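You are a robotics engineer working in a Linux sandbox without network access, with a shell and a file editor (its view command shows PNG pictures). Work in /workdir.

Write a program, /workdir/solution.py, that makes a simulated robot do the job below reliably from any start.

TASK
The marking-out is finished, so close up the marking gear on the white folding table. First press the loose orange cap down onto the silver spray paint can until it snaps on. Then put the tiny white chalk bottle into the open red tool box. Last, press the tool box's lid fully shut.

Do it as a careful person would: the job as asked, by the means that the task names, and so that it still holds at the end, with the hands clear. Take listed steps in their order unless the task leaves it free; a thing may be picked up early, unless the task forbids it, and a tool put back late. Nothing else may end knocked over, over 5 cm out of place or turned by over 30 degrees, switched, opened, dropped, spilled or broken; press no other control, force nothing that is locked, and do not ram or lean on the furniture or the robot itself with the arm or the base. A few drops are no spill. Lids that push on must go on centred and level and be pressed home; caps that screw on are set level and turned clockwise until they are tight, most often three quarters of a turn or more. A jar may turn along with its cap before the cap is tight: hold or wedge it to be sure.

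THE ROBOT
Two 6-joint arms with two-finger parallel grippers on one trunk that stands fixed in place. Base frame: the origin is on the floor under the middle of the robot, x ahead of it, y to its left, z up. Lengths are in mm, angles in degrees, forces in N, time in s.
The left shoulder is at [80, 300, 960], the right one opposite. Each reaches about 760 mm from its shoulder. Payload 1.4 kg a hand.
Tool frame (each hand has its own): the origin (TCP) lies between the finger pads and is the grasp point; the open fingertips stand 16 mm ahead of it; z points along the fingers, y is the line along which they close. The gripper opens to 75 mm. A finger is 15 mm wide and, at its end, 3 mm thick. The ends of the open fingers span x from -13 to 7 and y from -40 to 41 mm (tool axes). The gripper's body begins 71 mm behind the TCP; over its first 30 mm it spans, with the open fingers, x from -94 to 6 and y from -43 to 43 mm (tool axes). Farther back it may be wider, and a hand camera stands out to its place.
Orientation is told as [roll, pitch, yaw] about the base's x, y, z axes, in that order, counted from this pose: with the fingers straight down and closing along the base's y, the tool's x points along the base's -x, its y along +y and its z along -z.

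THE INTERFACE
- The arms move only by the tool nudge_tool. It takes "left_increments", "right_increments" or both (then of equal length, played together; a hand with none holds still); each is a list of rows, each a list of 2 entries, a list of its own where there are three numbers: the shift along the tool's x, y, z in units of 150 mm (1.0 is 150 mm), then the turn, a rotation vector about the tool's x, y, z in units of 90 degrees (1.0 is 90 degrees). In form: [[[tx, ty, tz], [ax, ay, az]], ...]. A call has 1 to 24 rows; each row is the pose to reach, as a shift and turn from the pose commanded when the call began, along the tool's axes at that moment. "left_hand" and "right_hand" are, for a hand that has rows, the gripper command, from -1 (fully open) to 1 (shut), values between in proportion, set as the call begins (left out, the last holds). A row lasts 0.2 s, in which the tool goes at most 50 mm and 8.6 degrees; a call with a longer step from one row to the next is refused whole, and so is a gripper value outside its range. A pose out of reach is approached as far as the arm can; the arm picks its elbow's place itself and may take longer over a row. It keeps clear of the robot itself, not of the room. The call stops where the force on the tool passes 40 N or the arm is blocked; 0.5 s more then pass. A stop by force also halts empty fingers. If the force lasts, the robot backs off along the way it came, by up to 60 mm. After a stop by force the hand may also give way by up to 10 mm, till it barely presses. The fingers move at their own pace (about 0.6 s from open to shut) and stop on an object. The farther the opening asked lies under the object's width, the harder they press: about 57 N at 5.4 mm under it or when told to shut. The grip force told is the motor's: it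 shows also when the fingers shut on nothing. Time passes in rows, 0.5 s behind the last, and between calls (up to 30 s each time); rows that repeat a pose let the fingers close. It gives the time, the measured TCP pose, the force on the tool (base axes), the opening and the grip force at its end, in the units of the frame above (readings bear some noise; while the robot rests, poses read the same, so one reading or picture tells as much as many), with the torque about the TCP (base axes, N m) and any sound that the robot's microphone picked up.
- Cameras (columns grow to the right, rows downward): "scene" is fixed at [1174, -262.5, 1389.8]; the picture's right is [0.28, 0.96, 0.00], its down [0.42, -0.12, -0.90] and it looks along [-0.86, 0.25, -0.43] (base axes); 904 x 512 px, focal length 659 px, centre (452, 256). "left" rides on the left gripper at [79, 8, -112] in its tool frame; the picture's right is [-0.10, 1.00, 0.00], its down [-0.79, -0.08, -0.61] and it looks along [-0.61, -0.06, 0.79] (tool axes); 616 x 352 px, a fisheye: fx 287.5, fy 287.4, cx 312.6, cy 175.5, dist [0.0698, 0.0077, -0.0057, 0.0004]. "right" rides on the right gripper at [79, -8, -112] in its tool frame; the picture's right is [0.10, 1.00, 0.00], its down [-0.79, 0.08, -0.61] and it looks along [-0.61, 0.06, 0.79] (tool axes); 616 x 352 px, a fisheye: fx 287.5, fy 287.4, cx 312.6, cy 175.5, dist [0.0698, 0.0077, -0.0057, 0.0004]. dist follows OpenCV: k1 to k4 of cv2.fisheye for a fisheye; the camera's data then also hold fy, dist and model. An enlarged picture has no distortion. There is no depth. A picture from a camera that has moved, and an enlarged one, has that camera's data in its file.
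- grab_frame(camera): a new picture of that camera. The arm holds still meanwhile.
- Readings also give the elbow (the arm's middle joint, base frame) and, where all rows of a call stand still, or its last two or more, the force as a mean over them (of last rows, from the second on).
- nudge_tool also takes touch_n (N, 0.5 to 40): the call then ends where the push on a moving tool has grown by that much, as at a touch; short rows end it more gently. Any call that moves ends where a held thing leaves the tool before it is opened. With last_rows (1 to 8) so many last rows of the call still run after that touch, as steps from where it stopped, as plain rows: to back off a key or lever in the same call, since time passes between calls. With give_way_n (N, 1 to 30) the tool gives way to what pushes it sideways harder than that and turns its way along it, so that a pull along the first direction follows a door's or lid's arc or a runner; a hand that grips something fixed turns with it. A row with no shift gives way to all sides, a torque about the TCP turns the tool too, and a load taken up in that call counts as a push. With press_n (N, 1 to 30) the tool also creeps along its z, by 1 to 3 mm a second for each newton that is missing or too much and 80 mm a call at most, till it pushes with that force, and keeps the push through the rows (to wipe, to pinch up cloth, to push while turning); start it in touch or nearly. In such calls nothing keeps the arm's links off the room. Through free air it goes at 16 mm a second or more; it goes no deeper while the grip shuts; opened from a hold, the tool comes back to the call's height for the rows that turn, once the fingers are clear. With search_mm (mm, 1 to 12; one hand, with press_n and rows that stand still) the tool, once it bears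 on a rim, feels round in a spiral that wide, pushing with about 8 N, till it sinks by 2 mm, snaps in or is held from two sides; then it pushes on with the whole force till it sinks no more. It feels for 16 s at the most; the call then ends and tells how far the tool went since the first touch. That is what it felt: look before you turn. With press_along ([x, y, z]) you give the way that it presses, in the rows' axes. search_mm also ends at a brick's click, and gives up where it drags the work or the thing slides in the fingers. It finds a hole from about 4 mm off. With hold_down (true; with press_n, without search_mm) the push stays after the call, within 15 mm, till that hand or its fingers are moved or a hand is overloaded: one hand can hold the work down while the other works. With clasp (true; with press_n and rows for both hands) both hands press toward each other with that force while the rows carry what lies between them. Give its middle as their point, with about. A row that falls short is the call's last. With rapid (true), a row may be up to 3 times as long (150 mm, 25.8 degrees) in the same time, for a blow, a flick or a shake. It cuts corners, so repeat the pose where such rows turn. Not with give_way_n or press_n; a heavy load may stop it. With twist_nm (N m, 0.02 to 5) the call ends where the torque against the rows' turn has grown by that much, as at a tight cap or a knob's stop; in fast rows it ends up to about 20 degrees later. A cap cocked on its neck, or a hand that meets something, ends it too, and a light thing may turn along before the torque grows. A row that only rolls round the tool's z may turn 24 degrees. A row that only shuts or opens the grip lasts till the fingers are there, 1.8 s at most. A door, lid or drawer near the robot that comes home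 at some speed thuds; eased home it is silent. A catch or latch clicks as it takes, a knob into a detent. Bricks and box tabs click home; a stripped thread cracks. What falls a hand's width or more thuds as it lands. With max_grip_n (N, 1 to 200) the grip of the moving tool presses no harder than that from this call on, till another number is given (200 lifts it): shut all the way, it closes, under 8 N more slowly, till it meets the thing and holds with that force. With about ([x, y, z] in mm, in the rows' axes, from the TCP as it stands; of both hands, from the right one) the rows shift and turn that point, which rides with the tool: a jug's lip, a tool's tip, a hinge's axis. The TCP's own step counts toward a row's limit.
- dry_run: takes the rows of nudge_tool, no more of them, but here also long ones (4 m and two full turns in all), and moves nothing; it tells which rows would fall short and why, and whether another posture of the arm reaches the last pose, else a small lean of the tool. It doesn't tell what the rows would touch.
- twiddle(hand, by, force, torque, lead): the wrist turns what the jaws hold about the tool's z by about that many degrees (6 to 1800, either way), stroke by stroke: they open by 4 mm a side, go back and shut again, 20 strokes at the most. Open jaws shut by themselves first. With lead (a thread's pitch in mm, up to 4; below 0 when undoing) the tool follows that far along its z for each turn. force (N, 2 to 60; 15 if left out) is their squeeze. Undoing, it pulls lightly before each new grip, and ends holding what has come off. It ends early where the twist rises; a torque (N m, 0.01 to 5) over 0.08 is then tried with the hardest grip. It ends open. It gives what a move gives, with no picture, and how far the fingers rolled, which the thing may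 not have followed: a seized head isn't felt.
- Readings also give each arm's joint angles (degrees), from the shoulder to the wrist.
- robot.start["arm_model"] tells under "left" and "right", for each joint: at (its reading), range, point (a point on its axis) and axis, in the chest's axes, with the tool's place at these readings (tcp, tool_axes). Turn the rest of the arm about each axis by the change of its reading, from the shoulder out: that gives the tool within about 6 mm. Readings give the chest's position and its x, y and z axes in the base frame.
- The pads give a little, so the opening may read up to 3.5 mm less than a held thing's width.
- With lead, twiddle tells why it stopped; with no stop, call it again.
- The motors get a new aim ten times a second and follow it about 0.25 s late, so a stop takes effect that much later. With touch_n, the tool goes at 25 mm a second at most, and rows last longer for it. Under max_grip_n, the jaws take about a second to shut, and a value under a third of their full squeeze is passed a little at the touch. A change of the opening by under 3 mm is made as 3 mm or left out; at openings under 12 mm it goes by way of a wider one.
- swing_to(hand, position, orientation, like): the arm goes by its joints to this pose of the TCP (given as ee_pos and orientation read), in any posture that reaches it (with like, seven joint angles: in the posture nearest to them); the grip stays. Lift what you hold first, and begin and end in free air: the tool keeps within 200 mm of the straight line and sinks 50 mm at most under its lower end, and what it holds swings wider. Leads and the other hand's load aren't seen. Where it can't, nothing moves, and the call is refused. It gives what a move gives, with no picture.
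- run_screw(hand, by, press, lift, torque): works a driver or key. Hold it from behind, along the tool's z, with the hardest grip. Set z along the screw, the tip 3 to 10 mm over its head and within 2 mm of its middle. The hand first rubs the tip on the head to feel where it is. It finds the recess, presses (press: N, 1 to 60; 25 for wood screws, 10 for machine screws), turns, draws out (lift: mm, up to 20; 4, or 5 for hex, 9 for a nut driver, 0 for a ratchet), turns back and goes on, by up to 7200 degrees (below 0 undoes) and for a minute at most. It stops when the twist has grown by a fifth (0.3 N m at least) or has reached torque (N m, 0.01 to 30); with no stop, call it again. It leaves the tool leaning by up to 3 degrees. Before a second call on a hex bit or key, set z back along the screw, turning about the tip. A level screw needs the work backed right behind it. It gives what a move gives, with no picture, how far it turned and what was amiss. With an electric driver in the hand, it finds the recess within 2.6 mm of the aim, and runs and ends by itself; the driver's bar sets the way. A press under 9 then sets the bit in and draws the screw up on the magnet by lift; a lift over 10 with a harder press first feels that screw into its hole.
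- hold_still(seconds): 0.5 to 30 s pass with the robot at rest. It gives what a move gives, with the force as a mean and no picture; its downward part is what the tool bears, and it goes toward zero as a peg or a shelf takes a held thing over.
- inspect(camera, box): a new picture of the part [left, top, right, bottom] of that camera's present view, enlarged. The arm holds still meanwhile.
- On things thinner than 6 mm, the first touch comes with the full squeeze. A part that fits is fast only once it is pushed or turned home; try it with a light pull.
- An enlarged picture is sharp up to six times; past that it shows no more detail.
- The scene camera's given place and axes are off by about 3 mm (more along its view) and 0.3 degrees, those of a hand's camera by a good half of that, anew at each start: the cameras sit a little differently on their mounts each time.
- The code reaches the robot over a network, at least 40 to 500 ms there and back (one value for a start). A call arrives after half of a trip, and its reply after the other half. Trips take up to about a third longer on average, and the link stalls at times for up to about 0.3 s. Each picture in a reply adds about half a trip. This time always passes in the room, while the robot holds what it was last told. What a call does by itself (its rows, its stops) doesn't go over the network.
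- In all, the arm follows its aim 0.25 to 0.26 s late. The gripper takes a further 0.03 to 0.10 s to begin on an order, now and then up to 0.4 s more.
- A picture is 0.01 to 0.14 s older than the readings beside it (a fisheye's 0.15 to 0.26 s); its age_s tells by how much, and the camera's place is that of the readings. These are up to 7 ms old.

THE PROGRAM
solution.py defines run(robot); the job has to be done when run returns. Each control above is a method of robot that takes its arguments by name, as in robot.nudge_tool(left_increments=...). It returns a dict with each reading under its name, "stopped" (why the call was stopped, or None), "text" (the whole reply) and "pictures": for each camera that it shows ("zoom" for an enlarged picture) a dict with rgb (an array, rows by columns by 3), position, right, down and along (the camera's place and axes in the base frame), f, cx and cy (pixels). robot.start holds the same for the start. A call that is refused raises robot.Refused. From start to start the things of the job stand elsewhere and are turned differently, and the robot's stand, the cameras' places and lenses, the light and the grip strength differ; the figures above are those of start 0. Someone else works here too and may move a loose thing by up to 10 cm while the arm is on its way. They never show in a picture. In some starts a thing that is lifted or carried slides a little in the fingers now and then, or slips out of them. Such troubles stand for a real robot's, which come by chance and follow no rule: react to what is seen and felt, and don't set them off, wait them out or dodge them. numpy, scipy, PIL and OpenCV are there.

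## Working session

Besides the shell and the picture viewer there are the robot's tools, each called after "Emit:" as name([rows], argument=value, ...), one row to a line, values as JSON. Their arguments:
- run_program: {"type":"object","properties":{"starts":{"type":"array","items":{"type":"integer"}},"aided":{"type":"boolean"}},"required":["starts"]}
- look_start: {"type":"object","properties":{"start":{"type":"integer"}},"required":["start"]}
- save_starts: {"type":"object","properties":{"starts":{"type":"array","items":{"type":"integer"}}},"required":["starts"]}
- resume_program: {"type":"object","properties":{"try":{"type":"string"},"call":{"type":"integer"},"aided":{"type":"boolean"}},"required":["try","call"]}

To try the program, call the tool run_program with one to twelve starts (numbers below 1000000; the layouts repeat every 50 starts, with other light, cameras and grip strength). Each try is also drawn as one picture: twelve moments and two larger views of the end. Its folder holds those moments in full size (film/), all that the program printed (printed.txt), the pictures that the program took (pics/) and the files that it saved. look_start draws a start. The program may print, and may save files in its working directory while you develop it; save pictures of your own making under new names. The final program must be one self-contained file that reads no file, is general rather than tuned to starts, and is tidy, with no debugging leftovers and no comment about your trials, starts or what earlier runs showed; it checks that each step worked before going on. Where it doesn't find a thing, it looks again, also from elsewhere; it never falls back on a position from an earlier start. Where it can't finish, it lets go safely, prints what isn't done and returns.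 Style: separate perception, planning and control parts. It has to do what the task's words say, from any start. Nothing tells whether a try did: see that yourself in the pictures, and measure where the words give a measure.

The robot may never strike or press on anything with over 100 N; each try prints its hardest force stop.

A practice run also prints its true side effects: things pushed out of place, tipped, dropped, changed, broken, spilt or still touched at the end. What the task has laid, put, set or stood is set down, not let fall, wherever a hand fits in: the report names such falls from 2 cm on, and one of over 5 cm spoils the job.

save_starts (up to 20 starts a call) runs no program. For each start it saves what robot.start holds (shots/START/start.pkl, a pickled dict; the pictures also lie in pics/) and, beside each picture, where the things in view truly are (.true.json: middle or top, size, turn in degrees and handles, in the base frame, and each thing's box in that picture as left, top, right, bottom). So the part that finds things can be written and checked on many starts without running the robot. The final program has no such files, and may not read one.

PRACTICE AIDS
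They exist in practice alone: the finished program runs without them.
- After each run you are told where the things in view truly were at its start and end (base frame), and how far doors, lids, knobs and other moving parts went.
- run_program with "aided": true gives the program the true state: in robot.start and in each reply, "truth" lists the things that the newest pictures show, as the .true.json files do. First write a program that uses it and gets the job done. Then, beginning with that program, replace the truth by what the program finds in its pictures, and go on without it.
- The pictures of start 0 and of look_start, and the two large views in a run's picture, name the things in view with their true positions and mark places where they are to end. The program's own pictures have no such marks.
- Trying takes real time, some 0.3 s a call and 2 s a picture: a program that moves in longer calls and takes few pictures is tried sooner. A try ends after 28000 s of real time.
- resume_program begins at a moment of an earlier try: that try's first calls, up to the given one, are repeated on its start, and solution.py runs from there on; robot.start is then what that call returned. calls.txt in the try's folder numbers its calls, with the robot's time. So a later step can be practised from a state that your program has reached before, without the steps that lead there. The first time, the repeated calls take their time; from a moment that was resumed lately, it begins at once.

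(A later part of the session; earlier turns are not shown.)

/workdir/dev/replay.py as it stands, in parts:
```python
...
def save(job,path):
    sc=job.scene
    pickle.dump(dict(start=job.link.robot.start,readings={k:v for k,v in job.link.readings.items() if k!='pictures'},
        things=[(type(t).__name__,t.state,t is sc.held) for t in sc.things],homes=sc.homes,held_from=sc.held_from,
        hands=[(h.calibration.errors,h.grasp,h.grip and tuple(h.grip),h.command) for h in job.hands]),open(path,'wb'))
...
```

View /tmp/x.png

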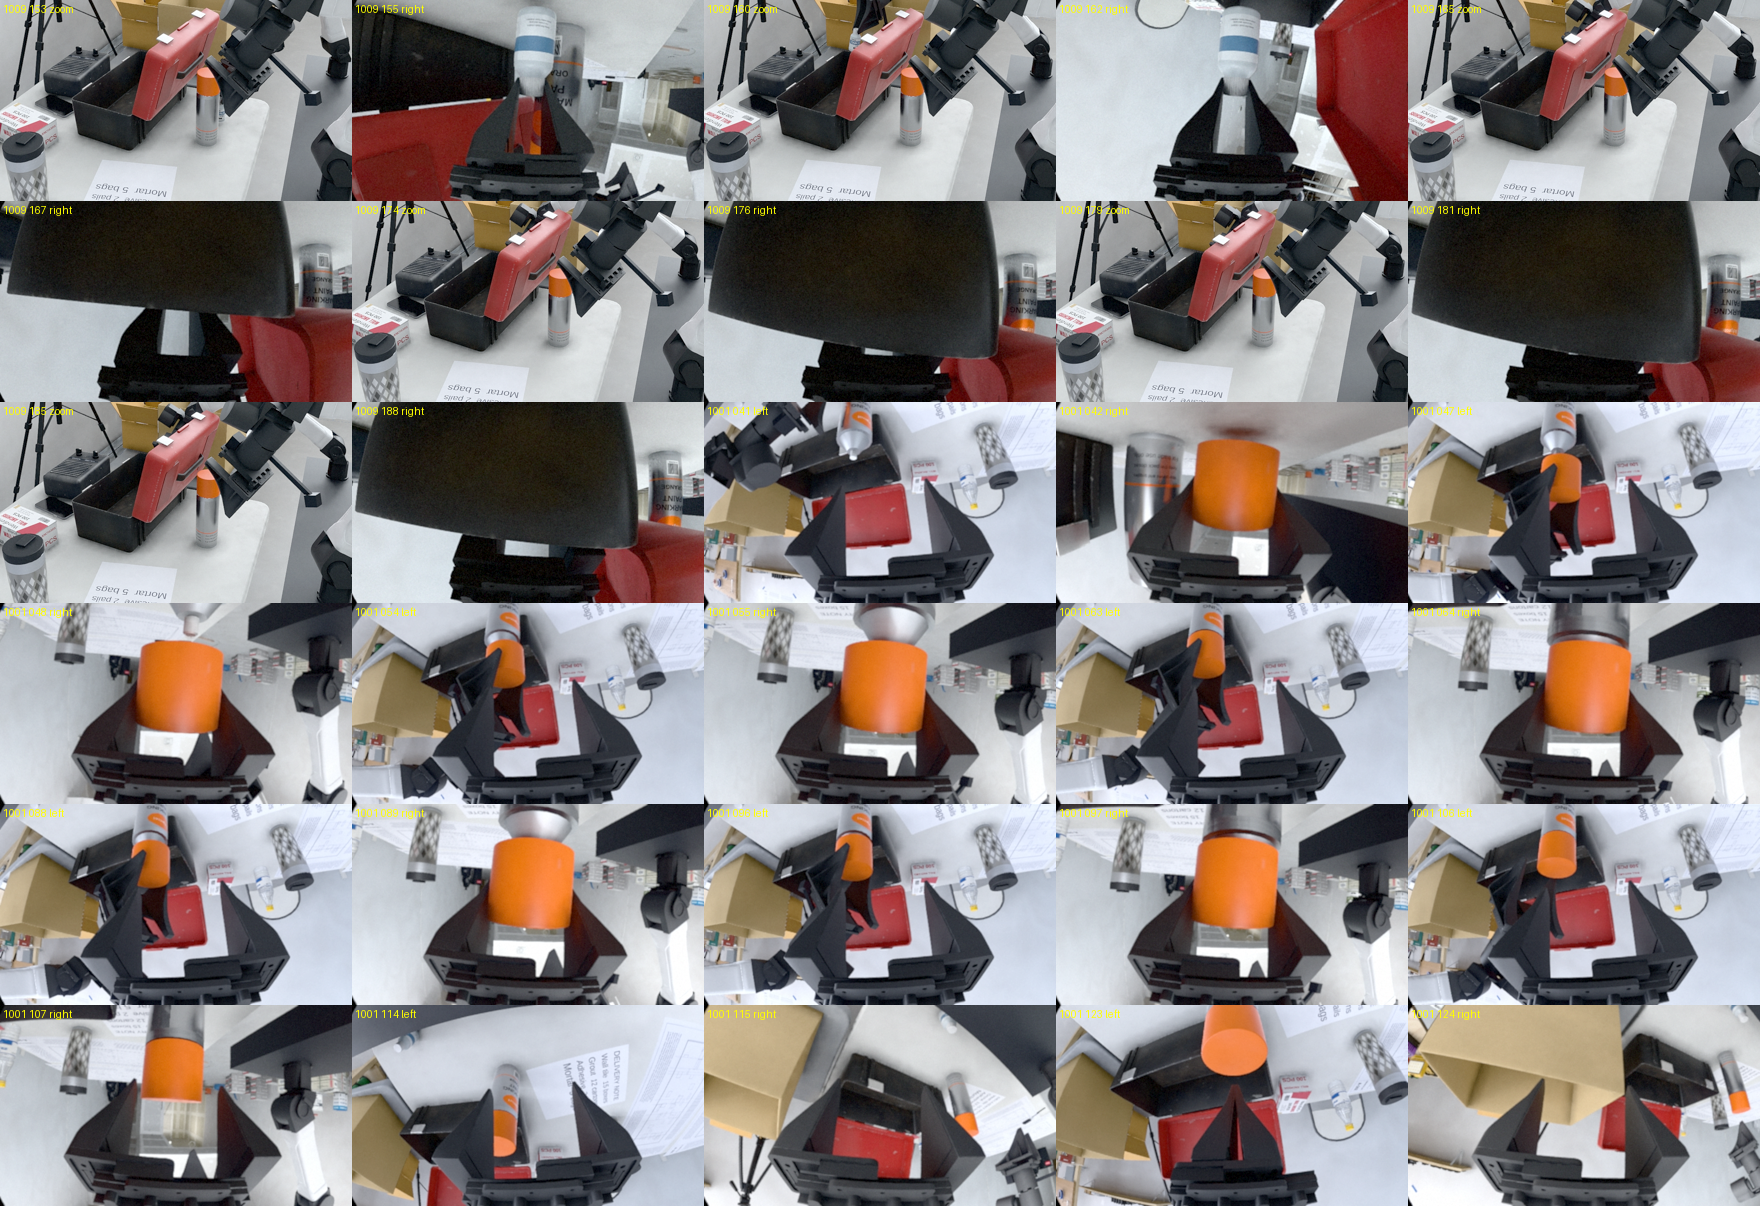

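View /tmp/y.png

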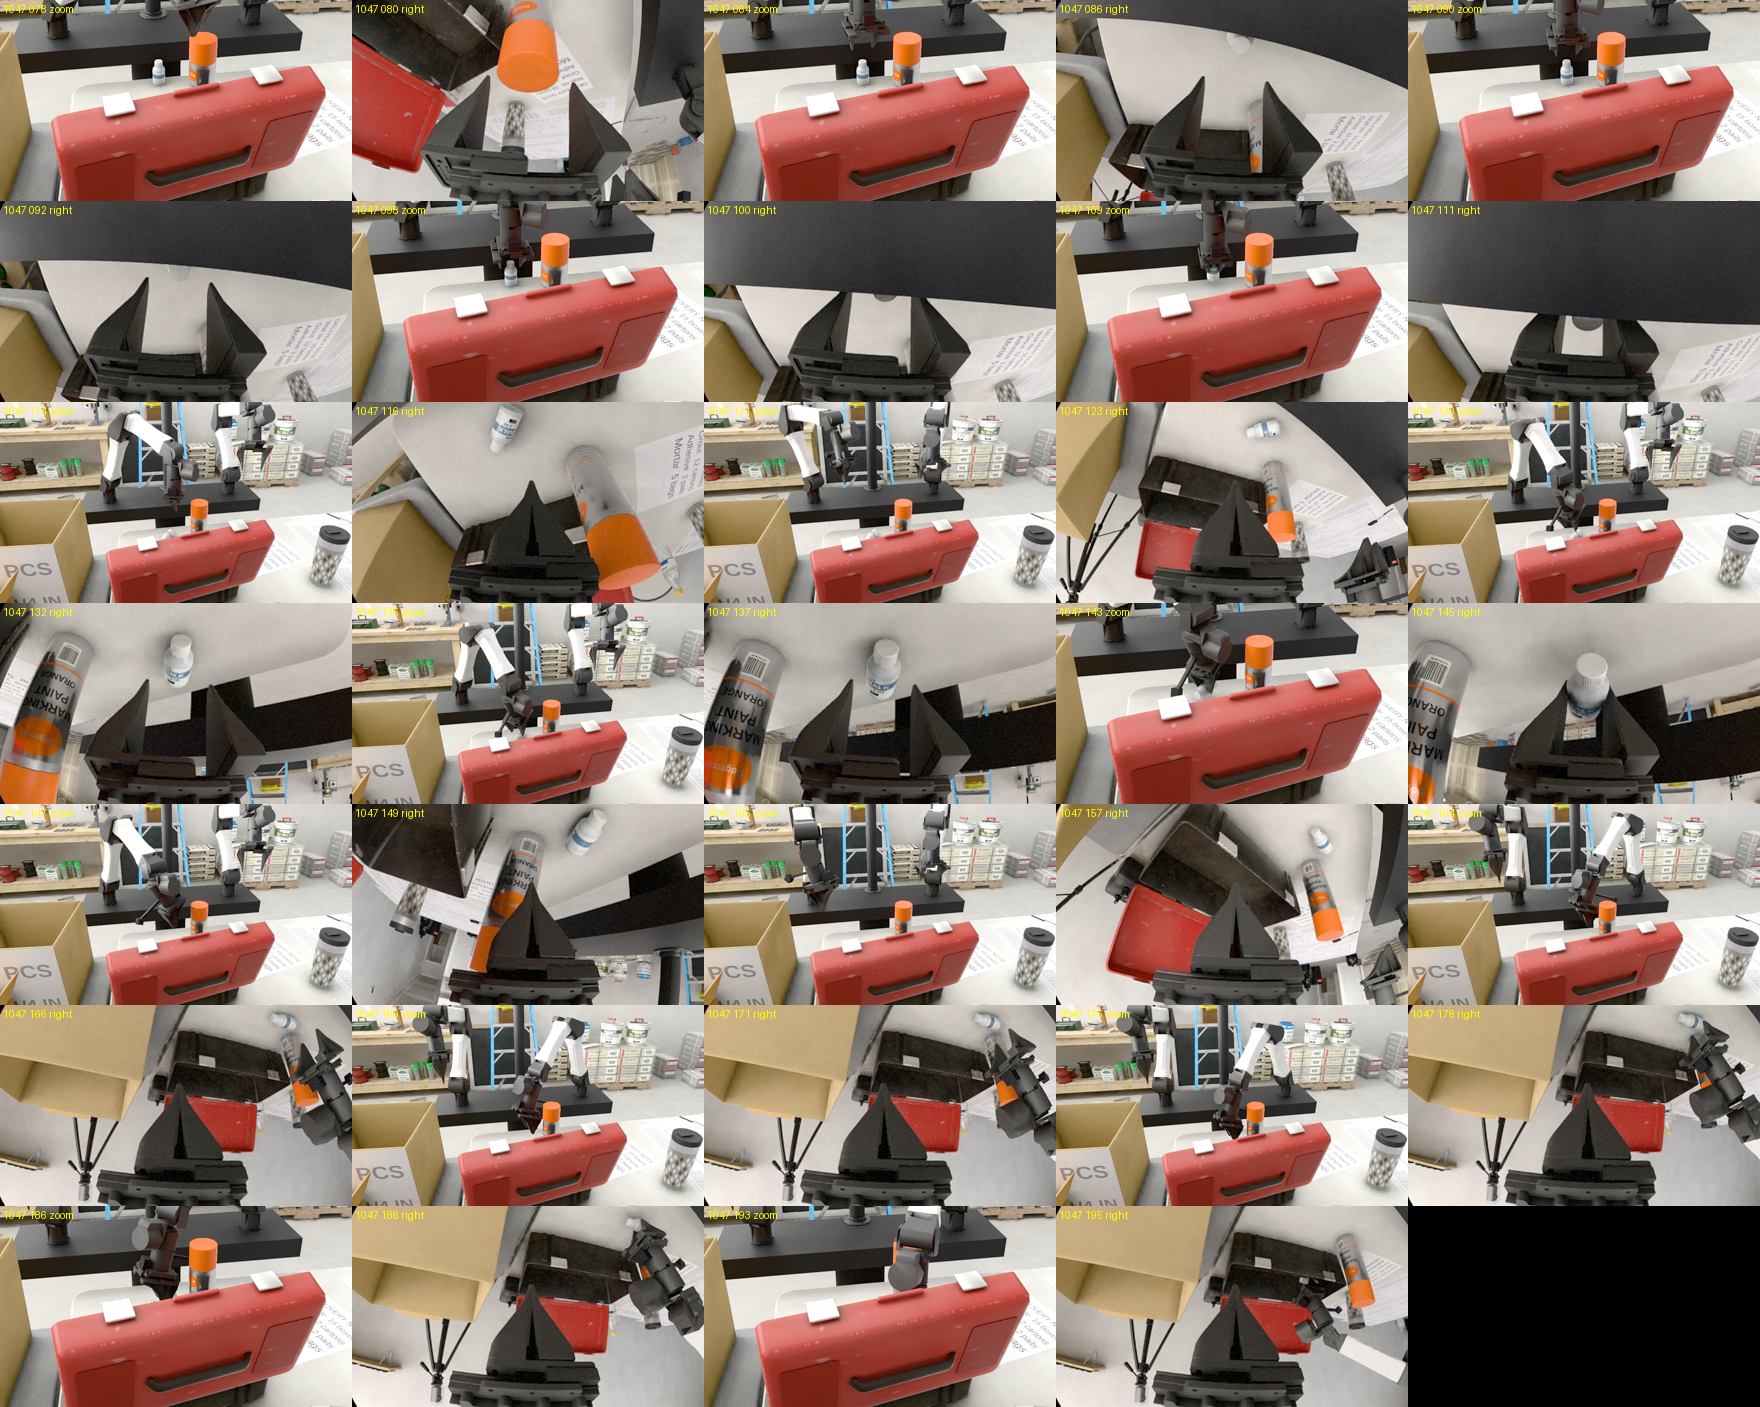

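```bash
cd /workdir; python - <<'E'
import glob,os
from PIL import Image,ImageDraw
import numpy as np
fs=[f for f in sorted(glob.glob('runs/060_start1009/pics/*.png')) if 184<=int(os.path.basename(f)[:3])<=195]
print(fs, sorted(os.listdir('runs/060_start1009/film')))
S=Image.new('RGB',(880*2,500*((len(fs)+1)//2)))
for i,f in enumerate(fs):
    a=np.array(Image.open(f).convert('RGB').resize((880,500))); im=Image.fromarray((255*(a/255)**.6).astype(np.uint8))
    ImageDraw.Draw(im).text((3,3),os.path.basename(f),fill=(255,255,0)); S.paste(im,(880*(i%2),500*(i//2)))
S.save('/tmp/x.png')
E
cmp solution.py runs/060_start1009/solution.py && echo "solution.py is the file that was tried"; awk 'length>120' solution.py | wc -l; grep -n -i -E "DBG|truth|open\(|pickle|trial|layout|debug|earlier run" solution.py; python -m py_compile solution.py && wc -l solution.py
```

```text
['runs/060_start1009/pics/185_zoom.png', 'runs/060_start1009/pics/187_left.png', 'runs/060_start1009/pics/188_right.png', 'runs/060_start1009/pics/193_zoom.png', 'runs/060_start1009/pics/194_left.png', 'runs/060_start1009/pics/195_right.png'] ['00_0s.png', '01_21s.png', '02_59s.png', '03_79s.png', '04_109s.png', '05_136s.png', '06_171s.png', '07_191s.png', '08_256s.png', '09_314s.png', '10_350s.png', '11_414s.png']
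solution.py is the file that was tried
0
2238 solution.py
```

View /tmp/x.png

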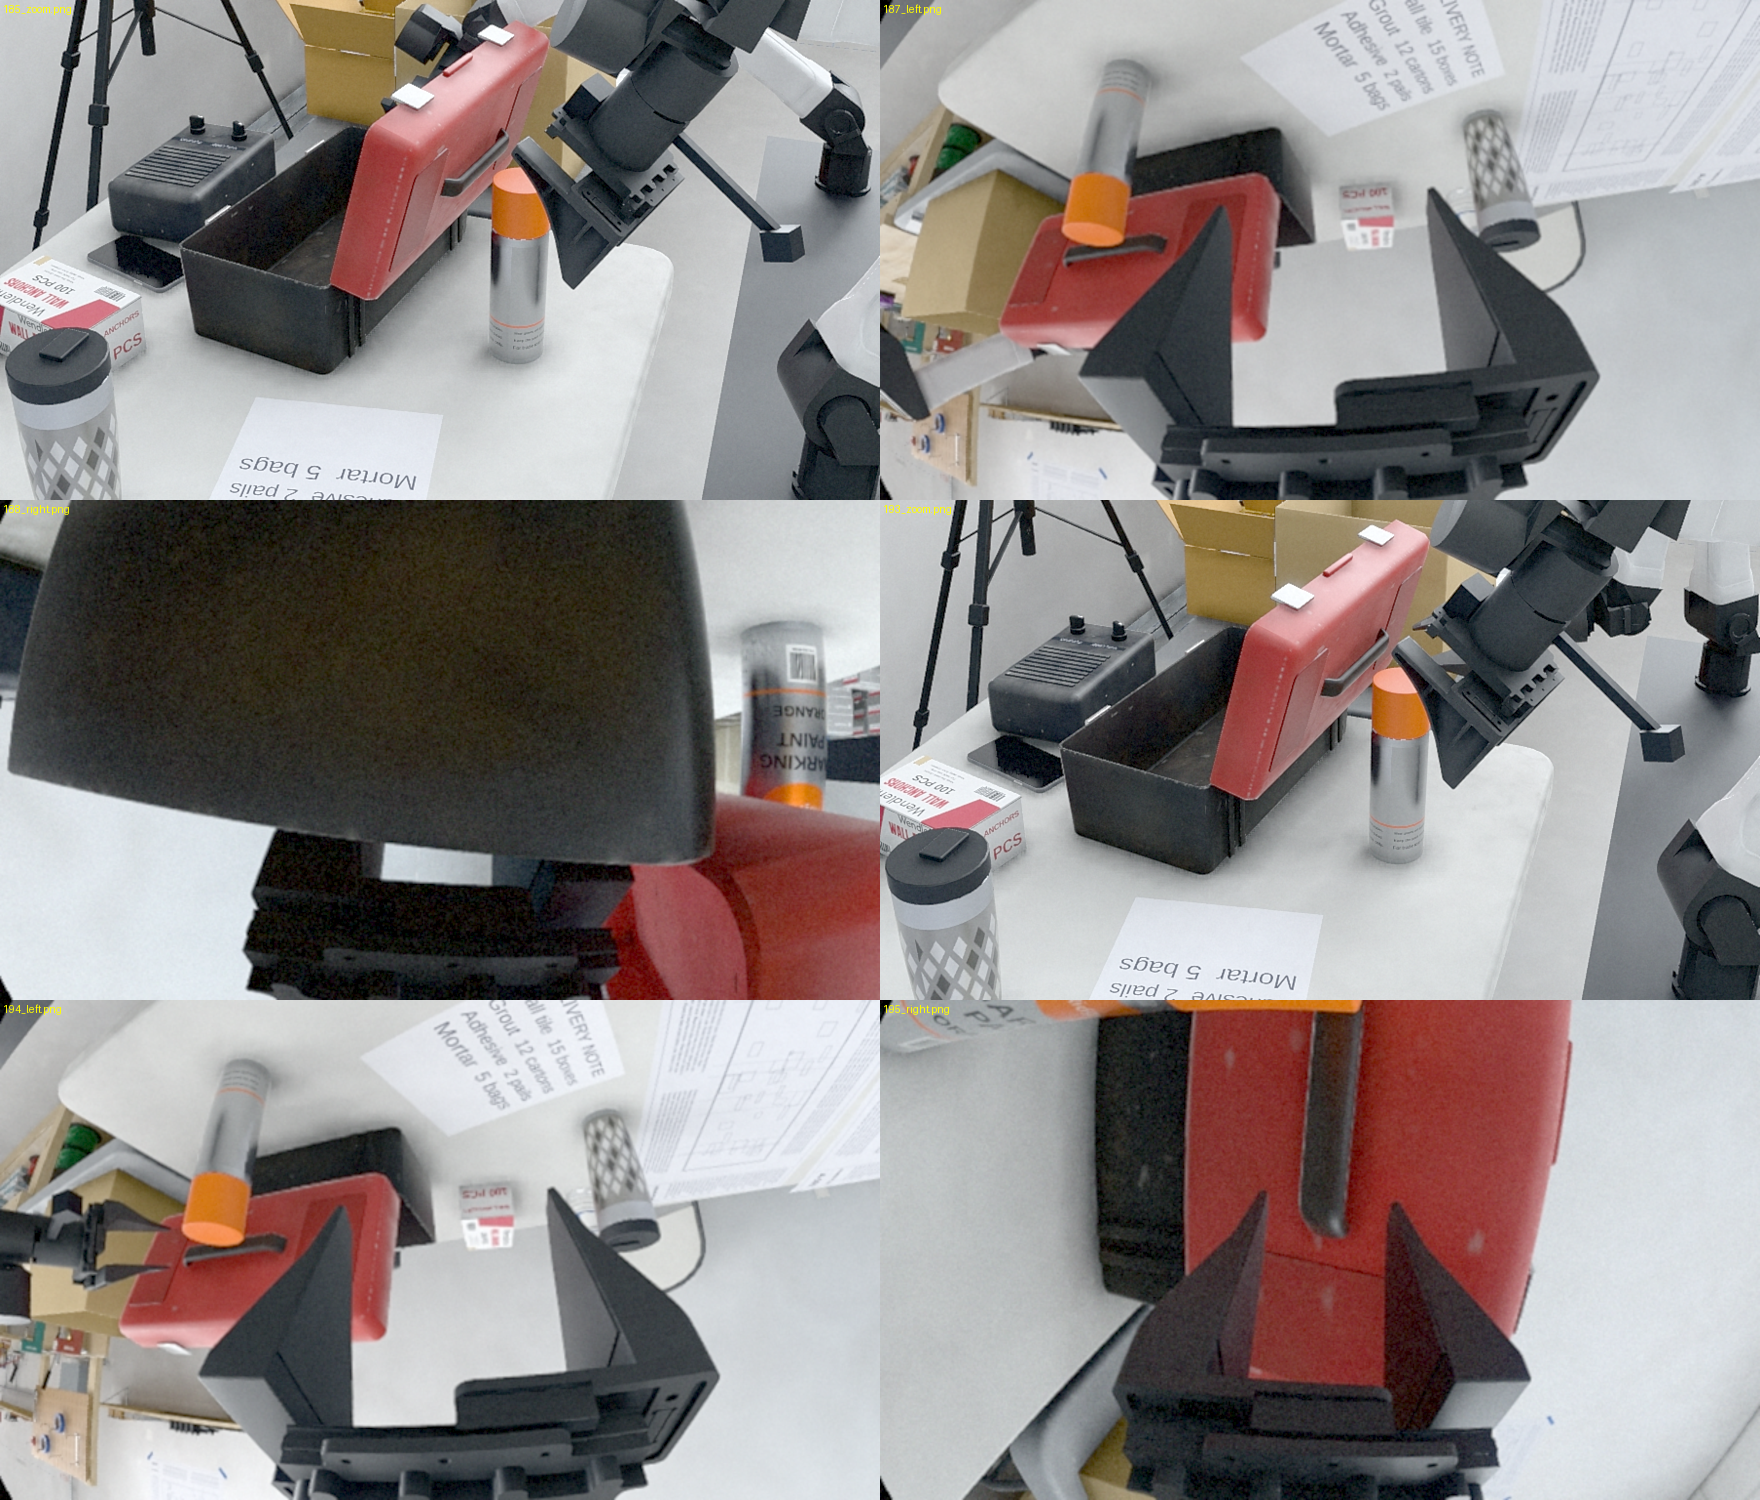

